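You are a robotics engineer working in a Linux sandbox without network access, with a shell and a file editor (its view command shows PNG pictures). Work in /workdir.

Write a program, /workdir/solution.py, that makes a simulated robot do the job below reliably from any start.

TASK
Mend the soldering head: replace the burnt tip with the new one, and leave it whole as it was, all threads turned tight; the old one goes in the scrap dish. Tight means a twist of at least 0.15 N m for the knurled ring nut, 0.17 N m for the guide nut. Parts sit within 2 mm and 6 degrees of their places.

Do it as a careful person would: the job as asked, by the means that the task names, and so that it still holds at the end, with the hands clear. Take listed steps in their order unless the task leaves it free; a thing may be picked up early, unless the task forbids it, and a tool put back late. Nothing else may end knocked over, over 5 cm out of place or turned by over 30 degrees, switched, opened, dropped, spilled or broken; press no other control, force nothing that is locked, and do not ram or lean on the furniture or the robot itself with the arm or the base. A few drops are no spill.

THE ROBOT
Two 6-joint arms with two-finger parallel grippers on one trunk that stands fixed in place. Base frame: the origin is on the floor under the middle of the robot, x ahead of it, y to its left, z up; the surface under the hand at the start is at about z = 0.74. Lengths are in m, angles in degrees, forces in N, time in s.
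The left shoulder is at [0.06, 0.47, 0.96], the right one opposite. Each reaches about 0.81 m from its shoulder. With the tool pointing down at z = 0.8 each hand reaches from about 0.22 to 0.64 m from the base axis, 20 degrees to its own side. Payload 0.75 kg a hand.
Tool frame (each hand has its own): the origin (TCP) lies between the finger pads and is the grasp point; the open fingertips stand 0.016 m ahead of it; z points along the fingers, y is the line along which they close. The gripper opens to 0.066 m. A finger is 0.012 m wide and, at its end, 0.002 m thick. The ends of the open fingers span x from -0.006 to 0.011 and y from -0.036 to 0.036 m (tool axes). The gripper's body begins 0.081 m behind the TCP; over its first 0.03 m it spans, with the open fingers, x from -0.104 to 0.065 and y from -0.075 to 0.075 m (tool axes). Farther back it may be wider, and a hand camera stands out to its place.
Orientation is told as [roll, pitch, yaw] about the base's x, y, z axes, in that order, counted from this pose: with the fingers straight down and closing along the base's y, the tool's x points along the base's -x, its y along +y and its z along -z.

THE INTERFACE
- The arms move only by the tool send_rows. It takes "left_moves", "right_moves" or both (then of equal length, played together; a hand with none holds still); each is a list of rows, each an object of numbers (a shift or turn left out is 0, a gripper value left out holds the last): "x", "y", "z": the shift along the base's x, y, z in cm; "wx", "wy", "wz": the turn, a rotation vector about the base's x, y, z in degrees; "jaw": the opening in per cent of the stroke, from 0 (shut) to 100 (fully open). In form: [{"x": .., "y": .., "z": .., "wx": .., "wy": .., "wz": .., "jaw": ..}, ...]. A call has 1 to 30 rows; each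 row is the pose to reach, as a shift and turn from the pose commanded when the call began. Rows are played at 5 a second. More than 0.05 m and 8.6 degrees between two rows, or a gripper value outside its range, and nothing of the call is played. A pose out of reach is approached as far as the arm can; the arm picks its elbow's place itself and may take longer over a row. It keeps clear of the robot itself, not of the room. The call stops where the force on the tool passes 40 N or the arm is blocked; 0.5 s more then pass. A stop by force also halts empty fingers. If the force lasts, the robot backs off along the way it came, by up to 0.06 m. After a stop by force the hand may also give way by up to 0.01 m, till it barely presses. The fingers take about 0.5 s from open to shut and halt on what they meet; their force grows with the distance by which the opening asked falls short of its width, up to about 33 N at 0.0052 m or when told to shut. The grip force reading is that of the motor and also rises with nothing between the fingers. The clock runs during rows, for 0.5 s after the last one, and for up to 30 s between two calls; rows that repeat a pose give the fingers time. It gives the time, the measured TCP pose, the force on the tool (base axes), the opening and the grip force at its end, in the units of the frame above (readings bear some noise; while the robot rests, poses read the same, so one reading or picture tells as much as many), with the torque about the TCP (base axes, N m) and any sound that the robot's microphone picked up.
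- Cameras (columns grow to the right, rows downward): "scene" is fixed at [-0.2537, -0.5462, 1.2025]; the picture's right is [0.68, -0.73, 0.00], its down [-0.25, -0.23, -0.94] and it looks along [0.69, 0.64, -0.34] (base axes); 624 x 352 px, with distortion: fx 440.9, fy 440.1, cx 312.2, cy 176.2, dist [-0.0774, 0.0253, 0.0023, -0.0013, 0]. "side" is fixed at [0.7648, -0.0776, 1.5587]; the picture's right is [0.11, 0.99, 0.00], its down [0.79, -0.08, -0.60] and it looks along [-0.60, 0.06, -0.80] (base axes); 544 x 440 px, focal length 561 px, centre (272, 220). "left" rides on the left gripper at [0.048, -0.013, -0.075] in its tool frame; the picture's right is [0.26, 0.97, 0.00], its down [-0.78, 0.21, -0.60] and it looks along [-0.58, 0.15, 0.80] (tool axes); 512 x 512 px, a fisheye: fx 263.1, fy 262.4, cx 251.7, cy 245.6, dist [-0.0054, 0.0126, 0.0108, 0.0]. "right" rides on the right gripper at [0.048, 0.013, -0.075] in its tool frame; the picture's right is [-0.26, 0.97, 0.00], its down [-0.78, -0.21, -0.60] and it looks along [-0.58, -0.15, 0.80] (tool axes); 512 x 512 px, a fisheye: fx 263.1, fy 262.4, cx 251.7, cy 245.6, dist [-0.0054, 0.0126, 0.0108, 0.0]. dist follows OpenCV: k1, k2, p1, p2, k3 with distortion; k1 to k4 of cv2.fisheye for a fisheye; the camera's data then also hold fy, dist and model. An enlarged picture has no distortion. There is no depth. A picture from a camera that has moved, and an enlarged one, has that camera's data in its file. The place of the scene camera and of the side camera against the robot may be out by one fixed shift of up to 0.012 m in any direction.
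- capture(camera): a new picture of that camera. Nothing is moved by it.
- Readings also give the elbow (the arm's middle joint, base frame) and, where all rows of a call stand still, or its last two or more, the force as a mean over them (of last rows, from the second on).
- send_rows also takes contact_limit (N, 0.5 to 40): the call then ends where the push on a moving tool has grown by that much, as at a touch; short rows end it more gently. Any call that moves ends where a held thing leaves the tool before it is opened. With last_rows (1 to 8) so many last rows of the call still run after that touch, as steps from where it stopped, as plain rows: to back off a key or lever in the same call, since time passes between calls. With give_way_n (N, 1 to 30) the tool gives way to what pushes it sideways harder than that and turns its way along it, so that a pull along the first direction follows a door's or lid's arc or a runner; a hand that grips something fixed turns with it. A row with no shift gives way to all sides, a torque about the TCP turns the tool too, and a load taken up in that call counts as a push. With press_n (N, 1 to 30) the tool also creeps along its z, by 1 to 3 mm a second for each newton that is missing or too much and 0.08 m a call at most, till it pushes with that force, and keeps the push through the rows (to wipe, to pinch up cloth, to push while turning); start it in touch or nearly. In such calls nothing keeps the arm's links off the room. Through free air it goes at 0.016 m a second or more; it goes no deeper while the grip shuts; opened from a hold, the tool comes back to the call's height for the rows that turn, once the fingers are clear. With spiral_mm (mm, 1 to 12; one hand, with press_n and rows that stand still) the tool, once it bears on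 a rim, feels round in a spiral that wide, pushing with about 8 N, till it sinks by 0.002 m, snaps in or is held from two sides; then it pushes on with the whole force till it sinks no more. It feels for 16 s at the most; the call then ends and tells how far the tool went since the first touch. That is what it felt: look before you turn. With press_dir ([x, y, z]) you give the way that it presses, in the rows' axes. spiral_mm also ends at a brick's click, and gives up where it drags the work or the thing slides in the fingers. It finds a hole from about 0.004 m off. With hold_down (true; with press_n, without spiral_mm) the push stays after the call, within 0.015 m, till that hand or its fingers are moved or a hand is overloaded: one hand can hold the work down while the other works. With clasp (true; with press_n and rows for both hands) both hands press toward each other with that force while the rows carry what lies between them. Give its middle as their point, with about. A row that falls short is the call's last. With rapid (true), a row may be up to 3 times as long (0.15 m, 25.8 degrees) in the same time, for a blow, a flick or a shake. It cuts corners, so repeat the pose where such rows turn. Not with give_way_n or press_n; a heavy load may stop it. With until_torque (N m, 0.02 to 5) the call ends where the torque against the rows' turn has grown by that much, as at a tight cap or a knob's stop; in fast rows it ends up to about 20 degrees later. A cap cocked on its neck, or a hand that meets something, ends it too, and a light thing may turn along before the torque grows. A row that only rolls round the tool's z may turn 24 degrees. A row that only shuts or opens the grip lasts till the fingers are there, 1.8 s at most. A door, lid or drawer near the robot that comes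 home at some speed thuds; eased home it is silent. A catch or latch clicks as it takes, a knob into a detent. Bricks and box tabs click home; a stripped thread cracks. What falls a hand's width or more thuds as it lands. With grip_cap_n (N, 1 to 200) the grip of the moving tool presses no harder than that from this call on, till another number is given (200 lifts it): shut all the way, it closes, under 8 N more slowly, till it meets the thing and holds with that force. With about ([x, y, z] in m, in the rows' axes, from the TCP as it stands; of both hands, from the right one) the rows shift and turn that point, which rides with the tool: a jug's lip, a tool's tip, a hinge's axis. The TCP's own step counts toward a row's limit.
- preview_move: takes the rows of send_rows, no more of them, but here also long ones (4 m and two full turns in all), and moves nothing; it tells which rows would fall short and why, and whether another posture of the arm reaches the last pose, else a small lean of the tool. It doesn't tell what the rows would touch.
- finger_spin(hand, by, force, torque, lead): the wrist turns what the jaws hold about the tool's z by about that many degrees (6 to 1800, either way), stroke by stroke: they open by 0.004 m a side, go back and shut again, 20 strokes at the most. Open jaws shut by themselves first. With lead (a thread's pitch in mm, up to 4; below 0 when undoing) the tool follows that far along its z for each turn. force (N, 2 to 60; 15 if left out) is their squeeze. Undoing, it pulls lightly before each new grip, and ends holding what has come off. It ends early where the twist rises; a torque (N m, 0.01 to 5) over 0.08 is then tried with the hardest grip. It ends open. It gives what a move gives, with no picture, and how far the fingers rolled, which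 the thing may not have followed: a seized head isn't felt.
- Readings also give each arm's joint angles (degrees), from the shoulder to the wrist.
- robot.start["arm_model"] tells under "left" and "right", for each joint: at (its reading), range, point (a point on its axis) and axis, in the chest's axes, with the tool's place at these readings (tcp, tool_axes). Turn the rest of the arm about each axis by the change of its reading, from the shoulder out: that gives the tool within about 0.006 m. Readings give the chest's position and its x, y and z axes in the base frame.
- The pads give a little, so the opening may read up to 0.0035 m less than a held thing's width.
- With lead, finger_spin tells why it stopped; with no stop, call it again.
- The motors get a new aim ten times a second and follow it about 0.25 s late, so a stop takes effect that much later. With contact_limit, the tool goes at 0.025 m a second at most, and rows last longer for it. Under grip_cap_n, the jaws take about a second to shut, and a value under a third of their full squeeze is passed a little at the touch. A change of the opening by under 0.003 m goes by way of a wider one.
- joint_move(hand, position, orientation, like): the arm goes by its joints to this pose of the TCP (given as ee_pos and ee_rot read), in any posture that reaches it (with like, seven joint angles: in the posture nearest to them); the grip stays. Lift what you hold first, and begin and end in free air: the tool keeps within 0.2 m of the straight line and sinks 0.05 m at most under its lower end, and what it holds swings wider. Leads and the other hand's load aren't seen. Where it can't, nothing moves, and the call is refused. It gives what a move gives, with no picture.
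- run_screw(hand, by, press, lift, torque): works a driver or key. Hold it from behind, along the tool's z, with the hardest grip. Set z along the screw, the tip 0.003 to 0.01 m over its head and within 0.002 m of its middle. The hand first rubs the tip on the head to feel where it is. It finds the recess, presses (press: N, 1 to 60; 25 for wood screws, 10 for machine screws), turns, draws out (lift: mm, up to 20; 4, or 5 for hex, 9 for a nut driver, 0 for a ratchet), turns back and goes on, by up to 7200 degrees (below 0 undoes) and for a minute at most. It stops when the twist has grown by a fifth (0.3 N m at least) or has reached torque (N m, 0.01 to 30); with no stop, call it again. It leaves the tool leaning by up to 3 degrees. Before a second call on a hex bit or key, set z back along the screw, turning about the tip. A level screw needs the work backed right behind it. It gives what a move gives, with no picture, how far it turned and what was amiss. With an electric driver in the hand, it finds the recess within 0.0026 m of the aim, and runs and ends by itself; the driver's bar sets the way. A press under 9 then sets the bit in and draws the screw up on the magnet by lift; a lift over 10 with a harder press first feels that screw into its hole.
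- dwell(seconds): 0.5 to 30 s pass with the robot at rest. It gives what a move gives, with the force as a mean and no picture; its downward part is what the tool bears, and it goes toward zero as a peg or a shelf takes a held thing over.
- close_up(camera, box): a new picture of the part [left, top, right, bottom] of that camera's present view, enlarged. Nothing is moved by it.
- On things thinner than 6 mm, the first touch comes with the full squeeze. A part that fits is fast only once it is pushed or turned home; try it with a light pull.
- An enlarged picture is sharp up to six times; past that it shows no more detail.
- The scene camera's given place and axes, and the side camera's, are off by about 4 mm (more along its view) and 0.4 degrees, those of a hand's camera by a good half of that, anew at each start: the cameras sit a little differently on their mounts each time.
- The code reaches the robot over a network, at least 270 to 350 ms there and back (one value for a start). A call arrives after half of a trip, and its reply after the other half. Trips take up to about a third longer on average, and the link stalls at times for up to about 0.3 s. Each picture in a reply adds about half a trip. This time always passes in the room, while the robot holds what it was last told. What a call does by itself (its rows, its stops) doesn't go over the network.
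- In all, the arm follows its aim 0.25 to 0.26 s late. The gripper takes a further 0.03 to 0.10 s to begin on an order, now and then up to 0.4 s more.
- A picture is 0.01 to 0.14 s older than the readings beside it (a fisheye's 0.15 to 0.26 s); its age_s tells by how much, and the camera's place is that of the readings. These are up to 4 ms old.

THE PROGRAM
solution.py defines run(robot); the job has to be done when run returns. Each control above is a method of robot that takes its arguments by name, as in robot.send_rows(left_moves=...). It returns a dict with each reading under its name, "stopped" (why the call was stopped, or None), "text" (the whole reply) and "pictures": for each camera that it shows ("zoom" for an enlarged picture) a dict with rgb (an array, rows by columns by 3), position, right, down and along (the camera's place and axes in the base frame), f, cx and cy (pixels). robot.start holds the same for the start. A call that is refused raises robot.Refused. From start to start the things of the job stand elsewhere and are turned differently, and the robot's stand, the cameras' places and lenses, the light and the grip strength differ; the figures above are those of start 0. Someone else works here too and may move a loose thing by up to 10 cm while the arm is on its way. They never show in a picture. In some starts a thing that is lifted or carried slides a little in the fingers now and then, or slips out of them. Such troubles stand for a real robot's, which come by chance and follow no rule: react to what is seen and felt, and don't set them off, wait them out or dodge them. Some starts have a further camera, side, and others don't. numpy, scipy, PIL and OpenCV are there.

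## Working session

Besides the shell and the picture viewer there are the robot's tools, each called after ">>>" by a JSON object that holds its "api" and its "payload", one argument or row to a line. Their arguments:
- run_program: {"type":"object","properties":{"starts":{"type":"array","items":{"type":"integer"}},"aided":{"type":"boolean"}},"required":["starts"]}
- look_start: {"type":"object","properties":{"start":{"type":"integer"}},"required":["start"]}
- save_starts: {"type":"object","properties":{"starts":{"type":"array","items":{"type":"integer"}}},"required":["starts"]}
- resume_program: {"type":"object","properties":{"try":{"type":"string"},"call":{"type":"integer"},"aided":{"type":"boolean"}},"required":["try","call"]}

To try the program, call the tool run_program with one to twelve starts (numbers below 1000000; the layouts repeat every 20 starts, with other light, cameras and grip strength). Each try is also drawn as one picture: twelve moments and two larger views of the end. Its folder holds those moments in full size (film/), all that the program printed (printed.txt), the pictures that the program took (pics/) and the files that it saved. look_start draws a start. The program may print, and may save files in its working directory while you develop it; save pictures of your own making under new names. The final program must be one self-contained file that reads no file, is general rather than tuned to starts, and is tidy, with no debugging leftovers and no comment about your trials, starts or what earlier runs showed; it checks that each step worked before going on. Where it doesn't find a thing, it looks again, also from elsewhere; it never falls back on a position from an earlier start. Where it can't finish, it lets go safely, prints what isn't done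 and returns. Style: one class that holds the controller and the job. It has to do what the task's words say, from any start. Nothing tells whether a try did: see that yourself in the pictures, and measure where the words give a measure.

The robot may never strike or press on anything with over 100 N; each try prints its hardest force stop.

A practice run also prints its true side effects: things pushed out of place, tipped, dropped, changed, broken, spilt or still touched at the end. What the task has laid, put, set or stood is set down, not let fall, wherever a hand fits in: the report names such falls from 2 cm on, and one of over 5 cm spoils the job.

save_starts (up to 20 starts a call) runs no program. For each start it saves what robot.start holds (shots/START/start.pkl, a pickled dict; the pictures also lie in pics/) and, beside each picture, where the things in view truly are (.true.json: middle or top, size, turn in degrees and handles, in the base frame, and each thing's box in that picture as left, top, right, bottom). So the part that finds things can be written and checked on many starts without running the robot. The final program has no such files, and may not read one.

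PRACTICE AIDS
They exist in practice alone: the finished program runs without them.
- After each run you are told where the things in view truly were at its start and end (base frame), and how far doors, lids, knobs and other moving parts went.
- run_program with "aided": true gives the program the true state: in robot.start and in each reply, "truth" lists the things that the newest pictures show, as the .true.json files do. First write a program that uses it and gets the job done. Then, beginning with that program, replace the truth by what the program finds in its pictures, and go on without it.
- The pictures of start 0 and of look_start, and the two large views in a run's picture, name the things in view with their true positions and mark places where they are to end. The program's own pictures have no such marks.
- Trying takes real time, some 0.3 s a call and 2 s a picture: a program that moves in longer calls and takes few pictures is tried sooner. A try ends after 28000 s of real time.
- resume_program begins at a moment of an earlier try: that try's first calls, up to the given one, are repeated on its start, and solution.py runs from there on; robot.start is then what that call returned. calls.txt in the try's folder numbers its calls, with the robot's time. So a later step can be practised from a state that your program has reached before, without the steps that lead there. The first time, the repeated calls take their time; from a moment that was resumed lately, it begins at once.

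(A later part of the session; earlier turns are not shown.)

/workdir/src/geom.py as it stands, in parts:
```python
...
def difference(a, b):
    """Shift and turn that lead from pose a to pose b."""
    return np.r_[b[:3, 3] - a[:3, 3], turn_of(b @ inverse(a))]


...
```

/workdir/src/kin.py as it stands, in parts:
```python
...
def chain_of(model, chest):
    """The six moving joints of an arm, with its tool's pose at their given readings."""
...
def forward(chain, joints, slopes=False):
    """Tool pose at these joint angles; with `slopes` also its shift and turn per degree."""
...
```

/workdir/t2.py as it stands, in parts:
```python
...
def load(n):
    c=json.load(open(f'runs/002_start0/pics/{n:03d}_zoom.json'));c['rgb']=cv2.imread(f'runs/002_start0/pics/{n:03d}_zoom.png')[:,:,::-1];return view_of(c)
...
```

```bash
cd /workdir && cat runs/009_start2/printed.txt | cut -c1-250 | head -92
```

```text
jm          3.3 [52.3 35.2 60.3  0.  85.4 51.7] [52.32 35.16 60.39 -0.07 85.42 51.77] aim [52.02 35.01 59.14  0.03 85.87 51.97] [376.1  61.2 942.2] [0.8, 0.5, -0.5] [-5.0, 6.0, -2.0] [-0.1, -0.17, -0.03]
dwell       4.7 [52.1 35.3 60.   0.  85.7 51.8] [52.15 35.32 60.04 -0.07 85.61 51.8 ] aim [52.02 35.01 59.14  0.03 85.87 51.97] [377.7  61.6 942.6] [0.8, 0.5, -0.3] [-4.3, 5.6, -1.8] [-0.09, -0.13, 0.01]
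dwell       6.1 [52.1 35.3 59.9  0.  85.7 51.8] [52.15 35.35 59.96 -0.07 85.65 51.8 ] aim [52.02 35.01 59.14  0.03 85.87 51.97] [377.8  61.5 942.7] [0.8, 0.5, -0.3] [-5.0, 5.8, -1.8] [-0.11, -0.09, 0.01]
dwell       7.5 [52.1 35.4 59.9  0.  85.7 51.8] [52.14 35.36 59.94 -0.07 85.66 51.79] aim [52.02 35.01 59.14  0.03 85.87 51.97] [377.9  61.5 942.7] [0.8, 0.5, -0.3] [-4.8, 5.1, -1.5] [-0.1, -0.11, 0.02]
dwell       8.9 [52.1 35.4 59.9  0.  85.7 51.8] [52.14 35.4  59.89 -0.07 85.67 51.79] aim [52.02 35.01 59.14  0.03 85.87 51.97] [378.   61.4 942.6] [0.8, 0.5, -0.3] [-3.5, 3.8, -0.7] [-0.09, -0.07, -0.02]
2 0.2      10.0 [52.1 35.4 59.9  0.  85.7 51.8] [52.11 35.45 59.8   0.01 85.77 51.85] aim [52.02 35.01 59.34  0.03 85.87 51.97] [378.   61.4 942.6] [0.8, 0.6, -0.2] [-1.0, 2.6, 1.4] [0.02, 0.04, 0.03]
dwell      11.6 [52.1 35.4 59.9  0.  85.7 51.8] [52.1  35.47 59.8   0.01 85.75 51.84] aim [52.02 35.01 59.34  0.03 85.87 51.97] [378.1  61.4 942.4] [0.8, 0.6, -0.2] [-1.9, 1.9, 0.4] [0.07, 0.06, -0.01]
2 0.2      12.8 [52.1 35.4 59.9  0.  85.7 51.9] [52.1  35.41 59.98  0.01 85.63 51.85] aim [52.02 35.01 59.54  0.03 85.87 51.97] [377.9  61.6 942. ] [0.8, 0.6, -0.2] [-1.3, 0.7, 1.5] [-0.04, -0.03, -0.04]
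dwell      14.2 [52.1 35.5 59.9  0.  85.7 51.9] [52.1  35.4  60.03  0.01 85.6  51.84] aim [52.02 35.01 59.54  0.03 85.87 51.97] [377.9  61.7 941.9] [0.8, 0.6, -0.2] [-2.9, 2.6, -0.1] [-0.04, -0.12, 0.0]
2 0.2      15.3 [52.1 35.5 60.4  0.  85.6 51.9] [52.09 35.43 60.46 -0.02 85.49 51.83] aim [52.02 35.01 59.74  0.03 85.87 51.97] [377.2  62.9 939.4] [1.1, 0.8, -0.2] [-2.1, 3.3, -0.9] [-0.09, -0.09, -0.05]
dwell      16.6 [52.1 35.5 60.4  0.  85.7 51.9] [52.08 35.46 60.41  0.   85.65 51.82] aim [52.02 35.01 59.74  0.03 85.87 51.97] [377.   63.2 939.4] [1.2, 0.9, -0.2] [-3.2, 4.8, -1.6] [-0.11, -0.14, -0.02]
2 0.2      17.7 [52.1 35.5 60.4  0.  85.7 51.9] [52.08 35.46 60.41  0.   85.65 51.82] aim [52.02 35.01 59.94  0.03 85.87 51.97] [377.   63.2 939.4] [1.2, 0.9, -0.2] [0.8, -0.6, 1.0] [0.04, 0.01, 0.0]
dwell      19.2 [52.1 35.5 60.4  0.  85.7 51.9] [52.11 35.52 60.36 -0.06 85.72 51.86] aim [52.02 35.01 59.94  0.03 85.87 51.97] [376.9  63.2 939.1] [1.3, 0.9, -0.2] [0.7, -0.6, 0.9] [0.07, -0.01, -0.01]
2 0.2      20.3 [52.1 35.5 60.7  0.  85.7 51.9] [52.11 35.48 60.68 -0.02 85.72 51.95] aim [52.02 35.01 60.14  0.03 85.87 51.97] [376.   64.1 937.8] [1.5, 1.1, -0.1] [1.8, -1.6, 2.1] [0.15, 0.04, 0.01]
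dwell      21.7 [52.1 35.5 60.7  0.  85.7 51.9] [52.11 35.46 60.78 -0.02 85.64 51.95] aim [52.02 35.01 60.14  0.03 85.87 51.97] [375.9  64.2 937.5] [1.5, 1.1, -0.1] [0.8, -2.0, 1.2] [0.11, 0.06, -0.02]
2 0.2      22.8 [52.1 35.5 60.9  0.  85.6 51.9] [52.08 35.45 61.04 -0.01 85.54 51.91] aim [52.02 35.01 60.34  0.03 85.87 51.97] [375.7  64.9 936.3] [1.6, 1.2, -0.1] [-0.7, 1.1, 0.2] [0.01, -0.02, -0.01]
dwell      24.2 [52.1 35.5 61.   0.  85.6 51.9] [52.06 35.55 60.9   0.01 85.71 51.89] aim [52.02 35.01 60.34  0.03 85.87 51.97] [375.7  65.  936.1] [1.7, 1.3, -0.1] [-1.1, 0.0, 0.5] [0.02, 0.0, 0.0]
2 0.2      25.3 [52.1 35.5 61.2  0.  85.6 51.9] [52.04 35.54 61.13  0.03 85.63 51.87] aim [52.02 35.01 60.54  0.03 85.87 51.97] [375.4  65.6 935. ] [1.8, 1.4, -0.1] [1.1, -2.5, 1.1] [0.14, 0.09, 0.01]
dwell      26.8 [52.1 35.5 61.4  0.  85.6 51.9] [52.06 35.49 61.4   0.04 85.56 51.89] aim [52.02 35.01 60.54  0.03 85.87 51.97] [374.7  66.1 934.1] [1.9, 1.5, -0.1] [1.0, -2.7, 1.3] [0.17, 0.07, 0.01]
2 -0.3     27.9 [52.1 35.5 61.2  0.  85.6 51.9] [52.08 35.46 61.35  0.03 85.5  51.91] aim [52.02 35.01 60.24  0.03 85.87 51.97] [374.9  65.7 934.6] [1.8, 1.4, -0.1] [-3.9, 4.9, -1.5] [-0.12, -0.14, 0.0]
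dwell      29.3 [52.1 35.6 61.1  0.  85.7 51.9] [52.08 35.49 61.26  0.03 85.56 51.9 ] aim [52.02 35.01 60.24  0.03 85.87 51.97] [375.   65.6 934.8] [1.8, 1.4, -0.1] [-4.4, 5.4, -2.9] [-0.13, -0.15, 0.0]
2 -0.3     30.4 [52.1 35.6 60.7  0.1 85.9 51.9] [52.09 35.57 60.71  0.01 85.89 51.92] aim [52.02 35.01 59.94  0.03 85.87 51.97] [375.6  64.7 936.9] [1.7, 1.3, -0.1] [-4.1, 5.1, -1.4] [-0.04, -0.13, -0.01]
dwell      31.7 [52.1 35.6 60.7  0.1 85.9 51.9] [52.07 35.54 60.75  0.07 85.8  51.89] aim [52.02 35.01 59.94  0.03 85.87 51.97] [375.7  64.6 937. ] [1.6, 1.3, -0.1] [-3.6, 4.8, -1.9] [-0.04, -0.11, 0.0]
2 -0.3     32.8 [52.1 35.6 60.7  0.1 85.5 51.9] [52.06 35.54 60.72  0.1  85.47 51.88] aim [52.02 35.01 59.64  0.03 85.87 51.97] [376.5  63.6 937.1] [1.3, 1.1, -0.1] [2.5, -2.8, 1.2] [0.07, 0.14, -0.02]
dwell      34.3 [52.1 35.6 60.7  0.1 85.4 51.9] [52.06 35.53 60.77  0.1  85.43 51.89] aim [52.02 35.01 59.64  0.03 85.87 51.97] [376.4  63.6 936.9] [1.3, 1.1, -0.1] [3.2, -3.0, 1.3] [0.14, 0.15, 0.04]
2 -0.3     35.4 [52.1 35.6 60.2  0.1 85.7 51.9] [52.08 35.53 60.31  0.06 85.61 51.92] aim [52.02 35.01 59.34  0.03 85.87 51.97] [377.1  62.6 939.3] [1.1, 0.9, -0.1] [-4.0, 5.1, -1.6] [-0.18, -0.06, 0.03]
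dwell      36.8 [52.1 35.6 60.2  0.1 85.7 51.9] [52.08 35.56 60.24  0.06 85.65 51.92] aim [52.02 35.01 59.34  0.03 85.87 51.97] [377.2  62.5 939.4] [1.1, 0.9, -0.1] [-3.7, 4.0, -1.2] [-0.18, -0.08, 0.0]
2 -0.3     37.9 [52.1 35.6 59.9  0.1 85.9 51.9] [52.09 35.64 59.88  0.07 85.92 51.93] aim [52.02 35.01 59.04  0.03 85.87 51.97] [377.4  62.1 940.5] [1.1, 0.9, -0.1] [-4.0, 4.8, -1.4] [0.0, -0.05, 0.0]
dwell      39.4 [52.1 35.6 59.9  0.1 85.9 51.9] [52.07 35.6  59.93  0.13 85.84 51.9 ] aim [52.02 35.01 59.04  0.03 85.87 51.97] [377.5  62.  940.6] [1.0, 0.9, -0.1] [-3.8, 4.2, -1.7] [-0.05, -0.04, 0.01]
2 -0.3     40.5 [52.1 35.6 59.6  0.1 85.9 51.9] [52.09 35.6  59.67  0.09 85.82 51.93] aim [52.02 35.01 58.74  0.03 85.87 51.97] [378.1  61.1 942. ] [0.8, 0.7, -0.1] [-3.1, 5.0, -1.3] [-0.06, 0.08, 0.01]
dwell      41.9 [52.1 35.6 59.6  0.1 85.9 51.9] [52.09 35.63 59.58  0.09 85.88 51.92] aim [52.02 35.01 58.74  0.03 85.87 51.97] [378.2  61.  942.2] [0.8, 0.7, -0.1] [-3.8, 4.0, -1.1] [-0.04, 0.07, 0.03]
2 -0.3     43.0 [52.1 35.7 59.1  0.1 85.9 51.9] [52.08 35.64 59.16  0.12 85.92 51.92] aim [52.02 35.01 58.44  0.03 85.87 51.97] [379.1  59.8 944.2] [0.5, 0.5, -0.1] [-3.2, 4.7, -1.6] [0.01, 0.04, -0.01]
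dwell      44.5 [52.1 35.7 59.1  0.1 85.9 51.9] [52.08 35.68 59.08  0.12 85.97 51.92] aim [52.02 35.01 58.44  0.03 85.87 51.97] [379.2  59.7 944.3] [0.5, 0.5, -0.1] [-2.5, 2.8, -0.9] [0.0, 0.07, -0.01]
1 -0.4     45.6 [52.1 35.7 58.8  0.1 86.  51.9] [52.08 35.72 58.75  0.1  86.11 51.92] aim [52.02 34.61 58.44  0.03 85.87 51.97] [379.7  59.1 945.6] [0.4, 0.4, -0.1] [0.6, -0.4, -0.6] [0.07, 0.15, -0.02]
dwell      47.0 [52.1 35.7 58.8  0.1 86.  51.9] [52.05 35.67 58.83  0.16 86.01 51.89] aim [52.02 34.61 58.44  0.03 85.87 51.97] [379.8  59.1 945.7] [0.3, 0.4, -0.1] [-0.5, -0.6, -0.4] [0.07, 0.08, 0.0]
1 -0.4     48.1 [52.1 35.7 58.7  0.1 86.1 51.9] [52.06 35.68 58.73  0.16 86.1  51.89] aim [52.02 34.21 58.44  0.03 85.87 51.97] [379.8  59.  946.1] [0.3, 0.4, -0.1] [-2.8, 1.9, -3.1] [-0.18, -0.08, 0.01]
dwell      49.6 [52.1 35.7 58.6  0.1 86.2 51.9] [52.09 35.61 58.73  0.09 86.1  51.93] aim [52.02 34.21 58.44  0.03 85.87 51.97] [379.8  59.  946.7] [0.3, 0.3, -0.1] [-0.7, 2.0, -2.7] [-0.15, -0.06, 0.0]
1 -0.4     50.7 [52.1 35.6 58.9  0.1 85.8 51.9] [52.07 35.54 59.06  0.07 85.7  51.92] aim [52.02 33.81 58.44  0.03 85.87 51.97] [380.   59.  945.6] [0.2, 0.2, -0.1] [6.2, -8.8, 0.7] [0.1, 0.13, 0.02]
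dwell      52.1 [52.1 35.6 59.   0.1 85.8 51.9] [52.07 35.54 59.03  0.07 85.73 51.92] aim [52.02 33.81 58.44  0.03 85.87 51.97] [380.   59.  945.8] [0.2, 0.2, -0.1] [6.2, -7.6, 1.0] [0.12, 0.14, -0.01]
1 -0.4     53.3 [52.1 35.6 59.   0.1 85.8 51.9] [52.07 35.48 59.08  0.07 85.75 51.91] aim [52.02 33.41 58.44  0.03 85.87 51.97] [379.9  59.2 946.1] [0.2, 0.2, -0.1] [3.8, -5.2, -1.2] [-0.04, -0.02, -0.01]
dwell      54.7 [52.1 35.5 59.   0.1 85.8 51.9] [52.04 35.5  59.    0.07 85.8  51.88] aim [52.02 33.41 58.44  0.03 85.87 51.97] [380.2  59.3 946.3] [0.2, 0.2, -0.1] [3.4, -5.6, -1.6] [-0.09, -0.04, 0.01]
1 -0.4     55.7 [52.  35.1 59.  -0.1 86.  51.9] [52.06 35.05 59.02 -0.11 85.97 51.91] aim [52.02 33.01 58.44  0.03 85.87 51.97] [380.2  60.  950.3] [0.1, -0.1, -0.1] [4.4, -6.6, 0.5] [0.06, 0.12, 0.03]
dwell      57.2 [52.1 35.  59.  -0.1 86.  51.9] [52.02 34.99 59.05 -0.05 85.93 51.88] aim [52.02 33.01 58.44  0.03 85.87 51.97] [380.3  60.  950.7] [0.0, -0.1, -0.1] [4.3, -5.1, 0.0] [0.08, 0.12, -0.04]
1 -0.4     58.3 [52.  34.3 59.4  0.  85.5 51.9] [52.04 34.35 59.32  0.01 85.57 51.89] aim [52.02 32.61 58.44  0.03 85.87 51.97] [380.2  59.6 955.1] [-0.6, -0.5, -0.1] [6.4, -8.7, -0.4] [0.16, 0.15, 0.01]
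dwell      59.7 [52.1 34.3 59.4  0.  85.5 51.9] [52.07 34.26 59.42 -0.07 85.5  51.92] aim [52.02 32.61 58.44  0.03 85.87 51.97] [380.1  59.7 955.4] [-0.6, -0.6, -0.1] [5.8, -5.7, -0.3] [0.06, 0.06, 0.0]
1 0.4      60.8 [52.1 34.2 59.3  0.  85.6 51.9] [52.08 34.18 59.4  -0.01 85.52 51.93] aim [52.02 33.01 58.44  0.03 85.87 51.97] [379.9  59.5 956.2] [-0.7, -0.6, -0.1] [-1.1, 3.0, -1.7] [-0.18, -0.07, 0.0]
dwell      62.3 [52.1 34.2 59.2  0.  85.6 51.9] [52.07 34.23 59.23 -0.01 85.65 51.91] aim [52.02 33.01 58.44  0.03 85.87 51.97] [380.1  59.4 956.7] [-0.7, -0.6, -0.1] [-1.1, 3.1, -1.2] [-0.18, -0.08, 0.04]
1 0.4      63.5 [52.1 34.2 59.   0.  85.8 51.9] [52.04 34.18 59.1   0.05 85.74 51.88] aim [52.02 33.41 58.44  0.03 85.87 51.97] [380.2  59.3 957.8] [-0.8, -0.6, -0.1] [-3.4, 3.2, -3.2] [-0.08, -0.17, 0.02]
dwell      65.0 [52.1 34.2 59.   0.  85.8 51.9] [52.05 34.19 59.04  0.05 85.79 51.89] aim [52.02 33.41 58.44  0.03 85.87 51.97] [380.2  59.2 958. ] [-0.8, -0.6, -0.1] [-2.9, 3.4, -2.0] [-0.06, -0.13, 0.0]
1 0.4      66.1 [52.1 34.2 59.   0.  85.8 51.9] [52.04 34.15 59.1  -0.02 85.72 51.89] aim [52.02 33.81 58.44  0.03 85.87 51.97] [380.5  59.4 958.1] [-0.8, -0.7, -0.1] [-0.9, 0.9, 1.2] [0.08, 0.1, 0.01]
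dwell      67.5 [52.1 34.2 59.   0.  85.8 52. ] [52.08 34.22 59.01 -0.09 85.81 51.93] aim [52.02 33.81 58.44  0.03 85.87 51.97] [380.4  59.3 957.9] [-0.7, -0.7, -0.1] [1.2, -0.3, 1.1] [0.06, 0.12, -0.01]
1 0.4      68.8 [52.1 34.5 59.  -0.1 85.9 52. ] [52.09 34.55 58.9  -0.05 85.87 51.95] aim [52.02 34.21 58.44  0.03 85.87 51.97] [380.3  59.  955.5] [-0.5, -0.5, -0.1] [-3.8, 5.8, -1.1] [-0.02, -0.05, -0.01]
dwell      70.1 [52.1 34.7 58.9 -0.1 85.9 52. ] [52.08 34.71 58.87 -0.04 85.88 51.93] aim [52.02 34.21 58.44  0.03 85.87 51.97] [380.4  59.  954.2] [-0.4, -0.4, -0.1] [-4.5, 6.5, -1.2] [-0.08, -0.11, -0.01]
1 0.4      71.3 [52.1 34.9 58.8 -0.1 85.9 52. ] [52.07 34.92 58.83 -0.08 85.94 51.92] aim [52.02 34.61 58.44  0.03 85.87 51.97] [380.6  59.2 952.5] [-0.2, -0.3, -0.1] [-2.8, 2.8, 0.3] [0.05, 0.0, 0.02]
dwell      72.7 [52.1 35.1 58.8 -0.1 85.9 52. ] [52.06 35.06 58.84 -0.   85.85 51.91] aim [52.02 34.61 58.44  0.03 85.87 51.97] [380.6  58.9 951.2] [-0.2, -0.2, -0.1] [-3.7, 5.0, 0.3] [0.07, 0.01, -0.03]
1 0.4      73.8 [52.1 35.2 58.8 -0.1 85.9 52. ] [52.12 35.22 58.78 -0.12 85.9  51.98] aim [52.02 35.01 58.44  0.03 85.87 51.97] [380.5  58.8 950. ] [0.0, -0.2, -0.1] [-0.6, 1.7, 1.2] [0.19, 0.1, 0.0]
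dwell      75.2 [52.1 35.3 58.8 -0.1 85.9 52. ] [52.11 35.37 58.77 -0.11 85.9  51.97] aim [52.02 35.01 58.44  0.03 85.87 51.97] [380.5  58.8 948.7] [0.1, -0.1, -0.1] [-1.5, 2.4, 0.0] [0.07, -0.01, -0.02]
dwell      76.6 [52.1 35.4 58.8  0.  85.8 52. ] [52.11 35.37 58.81 -0.11 85.86 51.97] aim [52.02 35.01 58.44  0.03 85.87 51.97] [380.5  58.8 948.5] [0.1, -0.1, -0.1] [-2.4, 2.4, -0.1] [0.06, 0.02, 0.01]
dwell      78.2 [52.1 35.4 58.8  0.  85.8 52. ] [52.09 35.42 58.79 -0.03 85.9  51.94] aim [52.02 35.01 58.44  0.03 85.87 51.97] [380.4  58.8 948.2] [0.1, 0.0, -0.1] [-1.0, 2.0, 1.1] [0.08, 0.01, 0.0]
dwell      79.6 [52.1 35.4 58.8  0.  85.8 52. ] [52.09 35.42 58.82 -0.03 85.87 51.94] aim [52.02 35.01 58.44  0.03 85.87 51.97] [380.4  58.8 948. ] [0.1, 0.0, -0.1] [-2.1, 1.2, 1.1] [0.09, 0.04, 0.01]
dwell      81.0 [52.1 35.4 58.8  0.  85.8 52. ] [52.1  35.44 58.82 -0.03 85.84 51.95] aim [52.02 35.01 58.44  0.03 85.87 51.97] [380.4  58.7 947.8] [0.1, 0.0, -0.1] [-1.0, 1.8, -0.2] [0.07, 0.02, 0.0]
dwell      82.5 [52.1 35.5 58.8  0.  85.8 52. ] [52.1  35.45 58.85 -0.03 85.81 51.95] aim [52.02 35.01 58.44  0.03 85.87 51.97] [380.4  58.7 947.6] [0.1, 0.0, -0.1] [-1.1, 1.7, 0.7] [0.06, 0.01, -0.01]
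want [ 1. -1.  1.  1. -1.  1.] miss [ 0.16  0.67  0.19 -0.01 -0.    0.18] edge [-0.01 -2.24 -0.14  0.19 -0.25  0.  ]
step       84.3 [53.2 35.1 60.   1.  84.9 53.2] [53.26 35.12 60.03  0.96 84.81 53.13] aim [53.25 32.88 59.9   1.15 84.56 53.13] [368.6  51.1 944.4] [-0.6, 0.7, 0.0] [5.1, -5.5, -1.3] [0.09, -0.07, -0.06]
dwell      85.7 [53.3 35.1 60.   1.  84.8 53.2] [53.27 35.13 59.94  0.96 84.89 53.13] aim [53.25 32.88 59.9   1.15 84.56 53.13] [368.6  51.  944.8] [-0.6, 0.7, 0.0] [4.3, -5.5, -1.2] [0.05, 0.0, 0.0]
dwell      87.2 [53.3 35.1 60.   1.  84.8 53.2] [53.25 35.02 60.04  1.02 84.82 53.11] aim [53.25 32.88 59.9   1.15 84.56 53.13] [368.5  51.1 945.3] [-0.7, 0.7, 0.0] [4.0, -5.0, -1.5] [0.06, -0.01, 0.0]
dwell      88.7 [53.3 35.  60.   1.  84.8 53.2] [53.25 35.03 59.95  1.02 84.91 53.12] aim [53.25 32.88 59.9   1.15 84.56 53.13] [368.5  51.  945.7] [-0.7, 0.7, 0.0] [4.0, -3.7, 0.1] [0.08, -0.05, -0.01]
want [ 1. -1.  1.  1. -1.  1.] miss [ 0.06  0.29  0.75  0.04 -0.3   0.04] edge [ 0.09 -1.86 -0.7   0.14  0.05  0.14]
step       90.6 [54.3 34.4 61.6  2.  83.7 54.2] [54.31 34.32 61.69  2.06 83.61 54.15] aim [54.4  32.46 61.    2.2  83.66 54.3 ] [356.5  45.1 943.1] [-1.5, 1.4, 0.1] [6.1, -8.2, 0.8] [0.18, 0.05, -0.07]
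dwell      92.0 [54.4 34.3 61.6  2.  83.7 54.2] [54.32 34.3  61.67  2.06 83.65 54.16] aim [54.4  32.46 61.    2.2  83.66 54.3 ] [356.4  45.1 943.4] [-1.5, 1.4, 0.1] [6.5, -8.2, 1.2] [0.17, 0.08, -0.01]
dwell      93.4 [54.4 34.3 61.7  2.1 83.6 54.2] [54.33 34.28 61.67  2.06 83.67 54.17] aim [54.4  32.46 61.    2.2  83.66 54.3 ] [356.3  45.1 943.6] [-1.5, 1.4, 0.1] [5.2, -6.5, 0.8] [0.18, 0.07, -0.02]
dwell      95.0 [54.4 34.2 61.7  2.1 83.6 54.2] [54.35 34.22 61.72  2.12 83.6  54.19] aim [54.4  32.46 61.    2.2  83.66 54.3 ] [356.   44.8 943.9] [-1.6, 1.4, 0.1] [5.5, -6.8, 0.0] [0.15, 0.04, -0.03]
want [-1.  1. -1. -1.  1. -1.] miss [-0.05  0.07  0.22  0.01 -0.25  0.05] edge [-0.1  -0.2  -1.07 -0.19  0.5  -0.23]
step       97.0 [53.3 35.2 61.1  1.1 84.3 53.3] [53.3  35.29 60.93  1.12 84.36 53.24] aim [53.2  35.09 59.87  0.94 84.85 53.01] [366.6  52.2 938.2] [-0.2, 1.2, 0.1] [-5.6, 6.1, -1.2] [-0.14, -0.05, 0.06]
dwell      98.4 [53.3 35.2 61.   1.1 84.3 53.3] [53.3  35.32 60.86  1.12 84.4  53.24] aim [53.2  35.09 59.87  0.94 84.85 53.01] [366.7  52.1 938.3] [-0.2, 1.2, 0.1] [-4.9, 5.7, -0.2] [-0.18, -0.08, 0.02]
dwell      99.7 [53.3 35.3 61.   1.1 84.3 53.3] [53.32 35.29 60.92  1.04 84.32 53.27] aim [53.2  35.09 59.87  0.94 84.85 53.01] [366.8  52.1 938.3] [-0.2, 1.1, 0.1] [-4.3, 5.0, -1.1] [-0.15, -0.05, 0.04]
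dwell     101.1 [53.3 35.3 60.9  1.1 84.3 53.2] [53.32 35.32 60.86  1.04 84.34 53.26] aim [53.2  35.09 59.87  0.94 84.85 53.01] [366.9  52.  938.3] [-0.2, 1.1, 0.1] [-4.2, 5.2, -1.6] [-0.11, -0.06, 0.03]
want [-1.  1. -1. -1.  1. -1.] miss [-0.04  0.2  -0.23 -0.09  0.11 -0.04] edge [-0.11 -0.33 -0.62 -0.09  0.14 -0.14]
step      103.0 [52.3 36.5 59.6  0.  85.4 52.3] [52.28 36.52 59.63 -0.05 85.45 52.22] aim [52.17 36.19 59.01 -0.14 85.59 52.08] [377.8  59.5 933.8] [1.3, 0.9, 0.0] [-4.5, 6.5, -1.5] [-0.14, -0.05, 0.05]
dwell     104.5 [52.3 36.5 59.6  0.  85.5 52.3] [52.27 36.53 59.59 -0.05 85.48 52.21] aim [52.17 36.19 59.01 -0.14 85.59 52.08] [377.9  59.5 933.9] [1.3, 0.9, 0.0] [-4.9, 6.2, -1.6] [-0.15, -0.08, 0.06]
dwell     105.9 [52.3 36.6 59.5  0.  85.5 52.3] [52.27 36.57 59.53 -0.05 85.51 52.21] aim [52.17 36.19 59.01 -0.14 85.59 52.08] [378.   59.4 933.9] [1.3, 0.9, 0.0] [-4.7, 5.7, -0.8] [-0.14, -0.03, 0.03]
dwell     107.3 [52.3 36.6 59.5  0.  85.5 52.3] [52.26 36.58 59.5  -0.05 85.52 52.2 ] aim [52.17 36.19 59.01 -0.14 85.59 52.08] [378.1  59.4 933.9] [1.3, 0.9, 0.0] [-4.1, 5.2, -1.6] [-0.12, -0.03, 0.01]
want [ 1. -1.  1.  1. -1.  1.] miss [ 0.01  0.75 -0.12  0.16  0.2   0.09] edge [ 0.14 -2.32  0.17  0.02 -0.45  0.09]
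step      109.2 [53.3 36.3 60.4  1.1 84.7 53.3] [53.27 36.34 60.38  1.11 84.72 53.29] aim [53.41 34.01 60.55  1.13 84.27 53.38] [367.2  52.  931.6] [0.5, 1.7, 0.2] [7.2, -8.5, 0.3] [0.19, 0.04, 0.01]
dwell     110.6 [53.3 36.3 60.5  1.1 84.6 53.3] [53.26 36.26 60.45  1.17 84.65 53.28] aim [53.41 34.01 60.55  1.13 84.27 53.38] [367.1  51.9 931.9] [0.4, 1.7, 0.2] [5.8, -8.3, 1.2] [0.14, 0.07, 0.0]
dwell     112.0 [53.3 36.2 60.5  1.1 84.6 53.3] [53.3  36.19 60.53  1.09 84.57 53.33] aim [53.41 34.01 60.55  1.13 84.27 53.38] [367.   51.9 932.1] [0.4, 1.6, 0.2] [5.8, -7.4, 0.0] [0.13, 0.07, -0.02]
dwell     113.4 [53.3 36.2 60.5  1.1 84.6 53.3] [53.31 36.17 60.53  1.09 84.6  53.34] aim [53.41 34.01 60.55  1.13 84.27 53.38] [366.9  51.9 932.3] [0.4, 1.6, 0.2] [5.6, -8.2, 0.7] [0.15, 0.03, -0.03]
want [ 1. -1.  1.  1. -1.  1.] miss [ 0.09  0.88  0.02  0.01 -0.08 -0.04] edge [ 0.06 -2.45  0.03  0.17 -0.17  0.22]
step      115.5 [54.4 36.1 61.5  2.1 83.6 54.4] [54.4  36.05 61.55  2.1  83.51 54.3 ] aim [54.31 34.32 61.13  2.09 83.6  54.34] [355.8  44.4 928.2] [-0.3, 2.3, 0.2] [2.6, -4.1, -1.1] [-0.04, -0.11, 0.0]
dwell     117.0 [54.4 36.  61.5  2.1 83.6 54.4] [54.41 36.06 61.48  2.1  83.58 54.31] aim [54.31 34.32 61.13  2.09 83.6  54.34] [355.8  44.3 928.5] [-0.3, 2.3, 0.2] [2.3, -2.5, -1.9] [-0.04, -0.11, 0.01]
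dwell     118.4 [54.4 36.  61.5  2.1 83.6 54.4] [54.42 35.99 61.47  2.1  83.66 54.32] aim [54.31 34.32 61.13  2.09 83.6  54.34] [355.6  44.4 929.2] [-0.3, 2.3, 0.2] [2.4, -2.2, -1.0] [-0.08, -0.08, 0.0]
dwell     119.8 [54.4 36.  61.5  2.1 83.6 54.4] [54.42 35.98 61.43  2.1  83.71 54.33] aim [54.31 34.32 61.13  2.09 83.6  54.34] [355.6  44.4 929.5] [-0.3, 2.3, 0.2] [2.4, -2.1, -0.9] [-0.04, -0.11, 0.02]
```

```bash
cd /workdir && cat > t8.py <<'EOF'
exec(open('src/geom.py').read()+open('src/kin.py').read())
import pickle,re
np.set_printoptions(linewidth=200,suppress=True,precision=2,sign=' ',floatmode='fixed')
ch=chain_of(pickle.load(open('shots/2/start.pkl','rb'))['arm_model']['left'],np.array([0,0,960.]))
KP=np.radians([43,265,227,10.4,37,10.4])
for l in open('runs/009_start2/printed.txt'):
    if l.startswith('want'):continue
    g=[np.array([float(x) for x in re.split('[ ,]+',a.strip())]) for a in re.findall(r'\[([^\]]*)\]',l)]
    qr,q,aim,p,r,F,M=g
    T,J=forward(ch,q,True)
    tau=-(np.degrees(J[:3]).T@F/1000+J[3:].T@M)
    c=q+tau/KP+[0,-1.15,-.5,0,0,0]
    print(l[:15],'lag',(aim-q)[[0,1,2,4]],'tau',tau[[0,1,2,4]],'c-aim',(c-aim)[[1,2,4]],'cart',difference(forward(ch,aim),forward(ch,np.where([0,1,1,0,1,0],c,aim)))[:5])
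EOF
python t8.py | head -84
```

```text
jm          3.3 lag [-0.30 -0.15 -1.25  0.45] tau [-0.18 -0.99 -2.19 -1.37] c-aim [-1.21  0.20 -2.57] cart [ 5.12 -6.55 10.34 -2.83 -2.21]
dwell       4.7 lag [-0.13 -0.31 -0.90  0.26] tau [ 0.03 -0.90 -1.99 -1.25] c-aim [-1.04 -0.10 -2.20] cart [ 5.02 -6.42 10.24 -2.63 -2.05]
dwell       6.1 lag [-0.13 -0.34 -0.82  0.22] tau [-0.19 -0.92 -2.13 -1.38] c-aim [-1.01 -0.22 -2.36] cart [ 5.62 -7.19 10.66 -2.82 -2.21]
dwell       7.5 lag [-0.12 -0.35 -0.80  0.21] tau [-0.32 -0.75 -1.88 -1.24] c-aim [-0.96 -0.18 -2.13] cart [ 5.04 -6.45  9.95 -2.58 -2.01]
dwell       8.9 lag [-0.12 -0.39 -0.75  0.20] tau [-0.24 -0.34 -1.26 -0.91] c-aim [-0.83 -0.07 -1.61] cart [ 3.68 -4.71  8.09 -1.98 -1.55]
2 0.2      10.0 lag [-0.09 -0.44 -0.46  0.10] tau [ 0.45  0.64 -0.23 -0.58] c-aim [-0.57 -0.10 -0.99] cart [ 2.42 -3.10  5.76 -1.31 -1.03]
dwell      11.6 lag [-0.08 -0.46 -0.46  0.12] tau [-0.18  0.07 -0.58 -0.63] c-aim [-0.68 -0.19 -1.09] cart [ 2.83 -3.63  7.18 -1.54 -1.20]
2 0.2      12.8 lag [-0.08 -0.40 -0.44  0.24] tau [-0.35  0.80  0.18 -0.23] c-aim [-0.58 -0.01 -0.59] cart [ 1.35 -1.73  5.31 -0.93 -0.73]
dwell      14.2 lag [-0.08 -0.39 -0.49  0.27] tau [-0.36 -0.02 -0.80 -0.66] c-aim [-0.76 -0.21 -1.29] cart [ 3.34 -4.28  8.12 -1.79 -1.40]
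2 0.2      15.3 lag [-0.07 -0.42 -0.72  0.38] tau [ 0.14 -0.42 -1.04 -0.65] c-aim [-0.82 -0.04 -1.38] cart [ 3.15 -4.03  7.71 -1.77 -1.38]
dwell      16.6 lag [-0.06 -0.45 -0.67  0.22] tau [ 0.20 -0.77 -1.62 -0.97] c-aim [-0.87 -0.24 -1.72] cart [ 4.34 -5.56  9.23 -2.23 -1.74]
2 0.2      17.7 lag [-0.06 -0.45 -0.47  0.22] tau [ 0.14  0.50  0.48  0.15] c-aim [-0.59  0.09  0.01] cart [-0.17  0.22  4.87 -0.39 -0.30]
dwell      19.2 lag [-0.09 -0.51 -0.42  0.15] tau [ 0.08  0.43  0.42  0.13] c-aim [-0.55  0.03  0.05] cart [-0.09  0.12  4.79 -0.37 -0.29]
2 0.2      20.3 lag [-0.09 -0.47 -0.54  0.15] tau [ 0.23  0.99  1.02  0.32] c-aim [-0.47  0.30  0.34] cart [-1.38  1.77  2.68  0.13  0.11]
dwell      21.7 lag [-0.09 -0.45 -0.64  0.23] tau [-0.33  0.54  0.71  0.28] c-aim [-0.58  0.32  0.21] cart [-1.13  1.45  3.62 -0.05 -0.04]
2 0.2      22.8 lag [-0.06 -0.44 -0.70  0.33] tau [ 0.05  0.08 -0.24 -0.26] c-aim [-0.69  0.14 -0.73] cart [ 1.32 -1.69  5.50 -1.01 -0.79]
dwell      24.2 lag [-0.04 -0.54 -0.56  0.16] tau [-0.45  0.22 -0.03 -0.15] c-aim [-0.56  0.05 -0.40] cart [ 0.81 -1.04  4.76 -0.72 -0.56]
2 0.2      25.3 lag [-0.02 -0.53 -0.59  0.24] tau [-0.33  0.46  0.77  0.35] c-aim [-0.52  0.29  0.31] cart [-1.27  1.63  3.22  0.06  0.05]
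dwell      26.8 lag [-0.04 -0.48 -0.86  0.31] tau [-0.44  0.56  0.85  0.36] c-aim [-0.55  0.57  0.25] cart [-1.84  2.36  2.00  0.21  0.17]
2 -0.3     27.9 lag [-0.06 -0.45 -1.11  0.37] tau [-0.03 -0.75 -1.73 -1.06] c-aim [-0.86  0.17 -2.01] cart [ 4.00 -5.12  6.92 -2.12 -1.66]
dwell      29.3 lag [-0.06 -0.48 -1.02  0.31] tau [-0.08 -1.47 -2.28 -1.17] c-aim [-0.99 -0.06 -2.13] cart [ 4.81 -6.16  9.31 -2.50 -1.95]
2 -0.3     30.4 lag [-0.07 -0.56 -0.77 -0.02] tau [-0.06 -0.76 -1.82 -1.18] c-aim [-0.75 -0.19 -1.81] cart [ 4.43 -5.67  7.90 -2.17 -1.70]
dwell      31.7 lag [-0.05 -0.53 -0.81  0.07] tau [ 0.06 -1.02 -1.85 -1.08] c-aim [-0.84 -0.16 -1.75] cart [ 4.22 -5.41  8.51 -2.16 -1.69]
2 -0.3     32.8 lag [-0.04 -0.53 -1.08  0.40] tau [ 0.11  0.56  1.08  0.60] c-aim [-0.50  0.85  0.53] cart [-3.13  4.01  0.12  0.70  0.54]
dwell      34.3 lag [-0.04 -0.52 -1.13  0.44] tau [ 0.39  0.57  1.19  0.66] c-aim [-0.51  0.93  0.57] cart [-3.41  4.37 -0.19  0.79  0.61]
2 -0.3     35.4 lag [-0.06 -0.52 -0.97  0.26] tau [ 0.02 -0.78 -1.78 -1.11] c-aim [-0.80  0.02 -1.98] cart [ 4.25 -5.45  7.33 -2.17 -1.70]
dwell      36.8 lag [-0.06 -0.55 -0.90  0.22] tau [-0.24 -0.54 -1.41 -0.89] c-aim [-0.72  0.04 -1.59] cart [ 3.38 -4.32  6.39 -1.79 -1.40]
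2 -0.3     37.9 lag [-0.07 -0.63 -0.84 -0.05] tau [-0.11 -0.81 -1.81 -1.21] c-aim [-0.70 -0.12 -1.82] cart [ 4.23 -5.42  7.14 -2.08 -1.62]
dwell      39.4 lag [-0.05 -0.59 -0.89  0.03] tau [-0.21 -0.92 -1.73 -1.06] c-aim [-0.76 -0.05 -1.67] cart [ 3.73 -4.78  7.32 -1.95 -1.52]
2 -0.3     40.5 lag [-0.07 -0.59 -0.93  0.05] tau [ 0.33 -0.78 -1.72 -1.17] c-aim [-0.73 -0.00 -1.85] cart [ 4.02 -5.15  6.88 -2.04 -1.59]
dwell      41.9 lag [-0.07 -0.62 -0.84 -0.01] tau [-0.25 -0.68 -1.58 -1.10] c-aim [-0.68 -0.06 -1.70] cart [ 3.82 -4.89  6.68 -1.92 -1.50]
2 -0.3     43.0 lag [-0.06 -0.63 -0.72 -0.05] tau [ 0.18 -0.95 -1.78 -1.16] c-aim [-0.73 -0.23 -1.75] cart [ 4.30 -5.51  8.12 -2.13 -1.67]
dwell      44.5 lag [-0.06 -0.67 -0.64 -0.10] tau [-0.14 -0.57 -1.15 -0.79] c-aim [-0.60 -0.15 -1.12] cart [ 2.78 -3.56  6.44 -1.48 -1.15]
1 -0.4     45.6 lag [-0.06 -1.11 -0.31 -0.24] tau [ 0.10 -0.45 -0.17 -0.01] c-aim [-0.14 -0.23  0.23] cart [ 0.06 -0.07  2.48 -0.11 -0.09]
dwell      47.0 lag [-0.03 -1.06 -0.39 -0.14] tau [-0.40 -0.31 -0.19 -0.07] c-aim [-0.16 -0.16  0.03] cart [ 0.30 -0.38  2.26 -0.22 -0.17]
1 -0.4     48.1 lag [-0.04 -1.47 -0.29 -0.23] tau [-0.53 -1.47 -1.45 -0.45] c-aim [ 0.00 -0.58 -0.46] cart [ 2.30 -2.95  3.11 -0.82 -0.64]
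dwell      49.6 lag [-0.07 -1.40 -0.29 -0.23] tau [ 0.35 -1.28 -1.10 -0.24] c-aim [-0.03 -0.49 -0.14] cart [ 1.42 -1.82  2.85 -0.52 -0.40]
1 -0.4     50.7 lag [-0.05 -1.73 -0.62  0.17] tau [-0.25  0.36  2.46  1.99] c-aim [ 0.66  0.74  2.91] cart [-7.96 10.19 -9.74  3.40  2.65]
dwell      52.1 lag [-0.05 -1.73 -0.59  0.14] tau [ 0.11  0.48  2.31  1.78] c-aim [ 0.68  0.67  2.61] cart [-7.16  9.18 -9.67  3.13  2.44]
1 -0.4     53.3 lag [-0.05 -2.07 -0.64  0.12] tau [-0.11 -0.49  1.13  1.33] c-aim [ 0.81  0.42  1.94] cart [-5.11  6.54 -9.69  2.51  1.96]
dwell      54.7 lag [-0.02 -2.09 -0.56  0.07] tau [-0.39 -0.65  1.07  1.40] c-aim [ 0.80  0.33  2.09] cart [-5.21  6.68 -9.07  2.54  1.98]
1 -0.4     55.7 lag [-0.04 -2.04 -0.58 -0.10] tau [-0.28  0.22  1.78  1.46] c-aim [ 0.94  0.53  2.36] cart [ -6.20   7.94 -11.37   3.02   2.35]
dwell      57.2 lag [ 0.00 -1.98 -0.61 -0.06] tau [ 0.09 -0.07  1.34  1.20] c-aim [ 0.81  0.45  1.91] cart [-5.05  6.47 -9.86  2.50  1.95]
1 -0.4     58.3 lag [-0.02 -1.74 -0.88  0.30] tau [-0.15 -0.37  2.02  1.94] c-aim [ 0.51  0.89  2.70] cart [-7.73  9.91 -9.48  3.23  2.52]
dwell      59.7 lag [-0.05 -1.65 -0.98  0.37] tau [ 0.56 -0.20  1.59  1.53] c-aim [ 0.46  0.88  1.99] cart [-6.20  7.94 -8.98  2.62  2.05]
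1 0.4      60.8 lag [-0.06 -1.17 -0.96  0.35] tau [ 0.51 -0.71 -0.99 -0.43] c-aim [-0.13  0.21 -1.01] cart [ 1.69 -2.16  0.28 -0.74 -0.58]
dwell      62.3 lag [-0.05 -1.22 -0.79  0.22] tau [ 0.58 -0.44 -0.85 -0.44] c-aim [-0.03  0.07 -0.90] cart [ 1.75 -2.24  0.00 -0.67 -0.52]
1 0.4      63.5 lag [-0.02 -0.77 -0.66  0.13] tau [-0.35 -1.51 -1.80 -0.77] c-aim [-0.71 -0.30 -1.32] cart [ 3.38 -4.33  8.36 -1.83 -1.43]
dwell      65.0 lag [-0.03 -0.78 -0.60  0.08] tau [-0.10 -0.92 -1.45 -0.77] c-aim [-0.57 -0.27 -1.27] cart [ 3.25 -4.16  6.92 -1.66 -1.30]
1 0.4      66.1 lag [-0.02 -0.34 -0.66  0.15] tau [-0.07  0.50 -0.03 -0.37] c-aim [-0.70  0.15 -0.73] cart [ 1.16 -1.49  5.72 -1.01 -0.79]
dwell      67.5 lag [-0.06 -0.41 -0.57  0.06] tau [ 0.39  0.45  0.42  0.08] c-aim [-0.64  0.18  0.06] cart [-0.58  0.74  4.90 -0.32 -0.25]
1 0.4      68.8 lag [-0.07 -0.34 -0.46  0.00] tau [ 0.29 -0.56 -1.79 -1.34] c-aim [-0.93 -0.49 -2.07] cart [ 5.48 -7.01 11.64 -2.75 -2.15]
dwell      70.1 lag [-0.06 -0.50 -0.43 -0.01] tau [ 0.22 -0.54 -1.96 -1.45] c-aim [-0.77 -0.56 -2.23] cart [ 6.00 -7.69 10.57 -2.81 -2.19]
1 0.4      71.3 lag [-0.05 -0.31 -0.39 -0.07] tau [-0.23  0.09 -0.81 -0.82] c-aim [-0.82 -0.31 -1.21] cart [ 3.29 -4.21  9.39 -1.85 -1.44]
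dwell      72.7 lag [-0.04 -0.45 -0.40  0.02] tau [ 0.05  0.04 -1.34 -1.30] c-aim [-0.69 -0.44 -2.04] cart [ 5.36 -6.86  9.06 -2.50 -1.95]
1 0.4      73.8 lag [-0.10 -0.21 -0.34 -0.03] tau [ 0.30  0.40 -0.23 -0.55] c-aim [-0.85 -0.22 -0.83] cart [ 2.29 -2.93  9.06 -1.50 -1.17]
dwell      75.2 lag [-0.09 -0.36 -0.33 -0.03] tau [ 0.13 -0.08 -0.67 -0.61] c-aim [-0.81 -0.34 -0.92] cart [ 2.77 -3.54  9.31 -1.63 -1.27]
dwell      76.6 lag [-0.09 -0.36 -0.37  0.01] tau [-0.21 -0.15 -0.84 -0.73] c-aim [-0.82 -0.34 -1.14] cart [ 3.26 -4.17  9.49 -1.82 -1.42]
dwell      78.2 lag [-0.07 -0.41 -0.35 -0.03] tau [ 0.23  0.48 -0.23 -0.51] c-aim [-0.64 -0.21 -0.76] cart [ 2.12 -2.72  7.00 -1.26 -0.98]
dwell      79.6 lag [-0.07 -0.41 -0.38  0.00] tau [-0.47  0.45 -0.26 -0.54] c-aim [-0.64 -0.19 -0.84] cart [ 2.26 -2.89  6.95 -1.32 -1.03]
dwell      81.0 lag [-0.08 -0.43 -0.38  0.03] tau [ 0.17 -0.20 -0.58 -0.47] c-aim [-0.76 -0.27 -0.76] cart [ 2.27 -2.91  8.47 -1.41 -1.10]
dwell      82.5 lag [-0.08 -0.44 -0.41  0.06] tau [ 0.08  0.29 -0.29 -0.46] c-aim [-0.65 -0.16 -0.77] cart [ 2.05 -2.62  6.87 -1.24 -0.97]
step       84.3 lag [-0.01 -2.24 -0.13 -0.25] tau [ 0.38 -0.59  1.27  1.46] c-aim [ 0.96 -0.05  2.51] cart [-5.12  6.84 -8.58  2.74  2.05]
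dwell      85.7 lag [-0.02 -2.25 -0.04 -0.33] tau [ 0.10 -0.56  1.18  1.35] c-aim [ 0.98 -0.16  2.43] cart [-4.69  6.26 -8.15  2.60  1.94]
dwell      87.2 lag [ 0.00 -2.14 -0.14 -0.26] tau [ 0.13 -0.73  0.96  1.24] c-aim [ 0.83 -0.12  2.17] cart [-4.26  5.69 -7.07  2.31  1.73]
dwell      88.7 lag [ 0.00 -2.15 -0.05 -0.35] tau [ 0.52  0.09  1.21  1.04] c-aim [ 1.02 -0.15  1.96] cart [-3.75  5.00 -8.62  2.27  1.69]
step       90.6 lag [ 0.09 -1.86 -0.69  0.05] tau [ 0.09  0.41  2.43  1.87] c-aim [ 0.80  0.80  2.84] cart [ -7.61  10.58 -11.51   3.60   2.59]
dwell      92.0 lag [ 0.08 -1.84 -0.67  0.01] tau [ 0.32  0.61  2.59  1.91] c-aim [ 0.82  0.82  2.94] cart [ -7.87  10.94 -11.81   3.72   2.68]
dwell      93.4 lag [ 0.07 -1.82 -0.67 -0.01] tau [ 0.26  0.36  1.97  1.47] c-aim [ 0.75  0.67  2.29] cart [ -6.19   8.60 -10.41   3.01   2.16]
dwell      95.0 lag [ 0.05 -1.76 -0.72  0.06] tau [ 0.30 -0.00  1.87  1.60] c-aim [ 0.61  0.69  2.42] cart [-6.49  9.01 -9.29  3.02  2.17]
step       97.0 lag [-0.10 -0.20 -1.06  0.49] tau [-0.41 -0.66 -2.13 -1.50] c-aim [-1.09  0.02 -2.81] cart [ 5.94 -7.91 10.27 -3.11 -2.33]
dwell      98.4 lag [-0.10 -0.23 -0.99  0.45] tau [-0.28 -0.07 -1.61 -1.31] c-aim [-0.94  0.08 -2.47] cart [ 5.08 -6.76  8.41 -2.66 -1.99]
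dwell      99.7 lag [-0.12 -0.20 -1.05  0.53] tau [-0.22 -0.56 -1.70 -1.16] c-aim [-1.07  0.12 -2.33] cart [ 4.70 -6.26  9.44 -2.63 -1.97]
dwell     101.1 lag [-0.12 -0.23 -0.99  0.51] tau [-0.13 -0.85 -1.90 -1.21] c-aim [-1.10  0.01 -2.38] cart [ 5.06 -6.74 10.34 -2.78 -2.08]
step      103.0 lag [-0.11 -0.33 -0.62  0.14] tau [ 0.27 -0.84 -2.13 -1.43] c-aim [-1.00 -0.42 -2.35] cart [ 6.17 -7.95 11.57 -2.98 -2.31]
dwell     104.5 lag [-0.10 -0.34 -0.58  0.11] tau [ 0.02 -0.87 -2.13 -1.40] c-aim [-1.00 -0.46 -2.28] cart [ 6.12 -7.89 11.74 -2.95 -2.29]
dwell     105.9 lag [-0.10 -0.38 -0.52  0.08] tau [-0.09 -0.48 -1.82 -1.34] c-aim [-0.87 -0.44 -2.16] cart [ 5.80 -7.47 10.46 -2.74 -2.13]
dwell     107.3 lag [-0.09 -0.39 -0.49  0.07] tau [-0.02 -0.89 -1.89 -1.20] c-aim [-0.95 -0.49 -1.93] cart [ 5.43 -7.00 11.41 -2.66 -2.07]
step      109.2 lag [ 0.14 -2.33  0.17 -0.45] tau [ 0.41  0.30  2.52  2.04] c-aim [ 1.24 -0.03  3.62] cart [ -7.62  10.24 -10.72   3.87   2.88]
dwell     110.6 lag [ 0.15 -2.25  0.10 -0.38] tau [-0.12  0.75  2.57  1.86] c-aim [ 1.26  0.05  3.26] cart [ -7.09   9.53 -11.37   3.67   2.73]
dwell     112.0 lag [ 0.11 -2.18  0.02 -0.30] tau [ 0.13  0.12  2.06  1.73] c-aim [ 1.06  0.00  2.98] cart [-6.35  8.53 -9.33  3.24  2.41]
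dwell     113.4 lag [ 0.10 -2.16  0.02 -0.33] tau [-0.20  0.50  2.40  1.84] c-aim [ 1.12  0.08  3.18] cart [ -6.98   9.37 -10.28   3.51   2.62]
step      115.5 lag [-0.09 -1.73 -0.42  0.09] tau [-0.11 -0.32  0.93  1.07] c-aim [ 0.51  0.16  1.57] cart [-3.65  5.05 -5.41  1.81  1.31]
dwell     117.0 lag [-0.10 -1.74 -0.35  0.02] tau [ 0.25 -0.78  0.34  0.78] c-aim [ 0.42 -0.06  1.19] cart [-2.34  3.24 -3.49  1.25  0.90]
```

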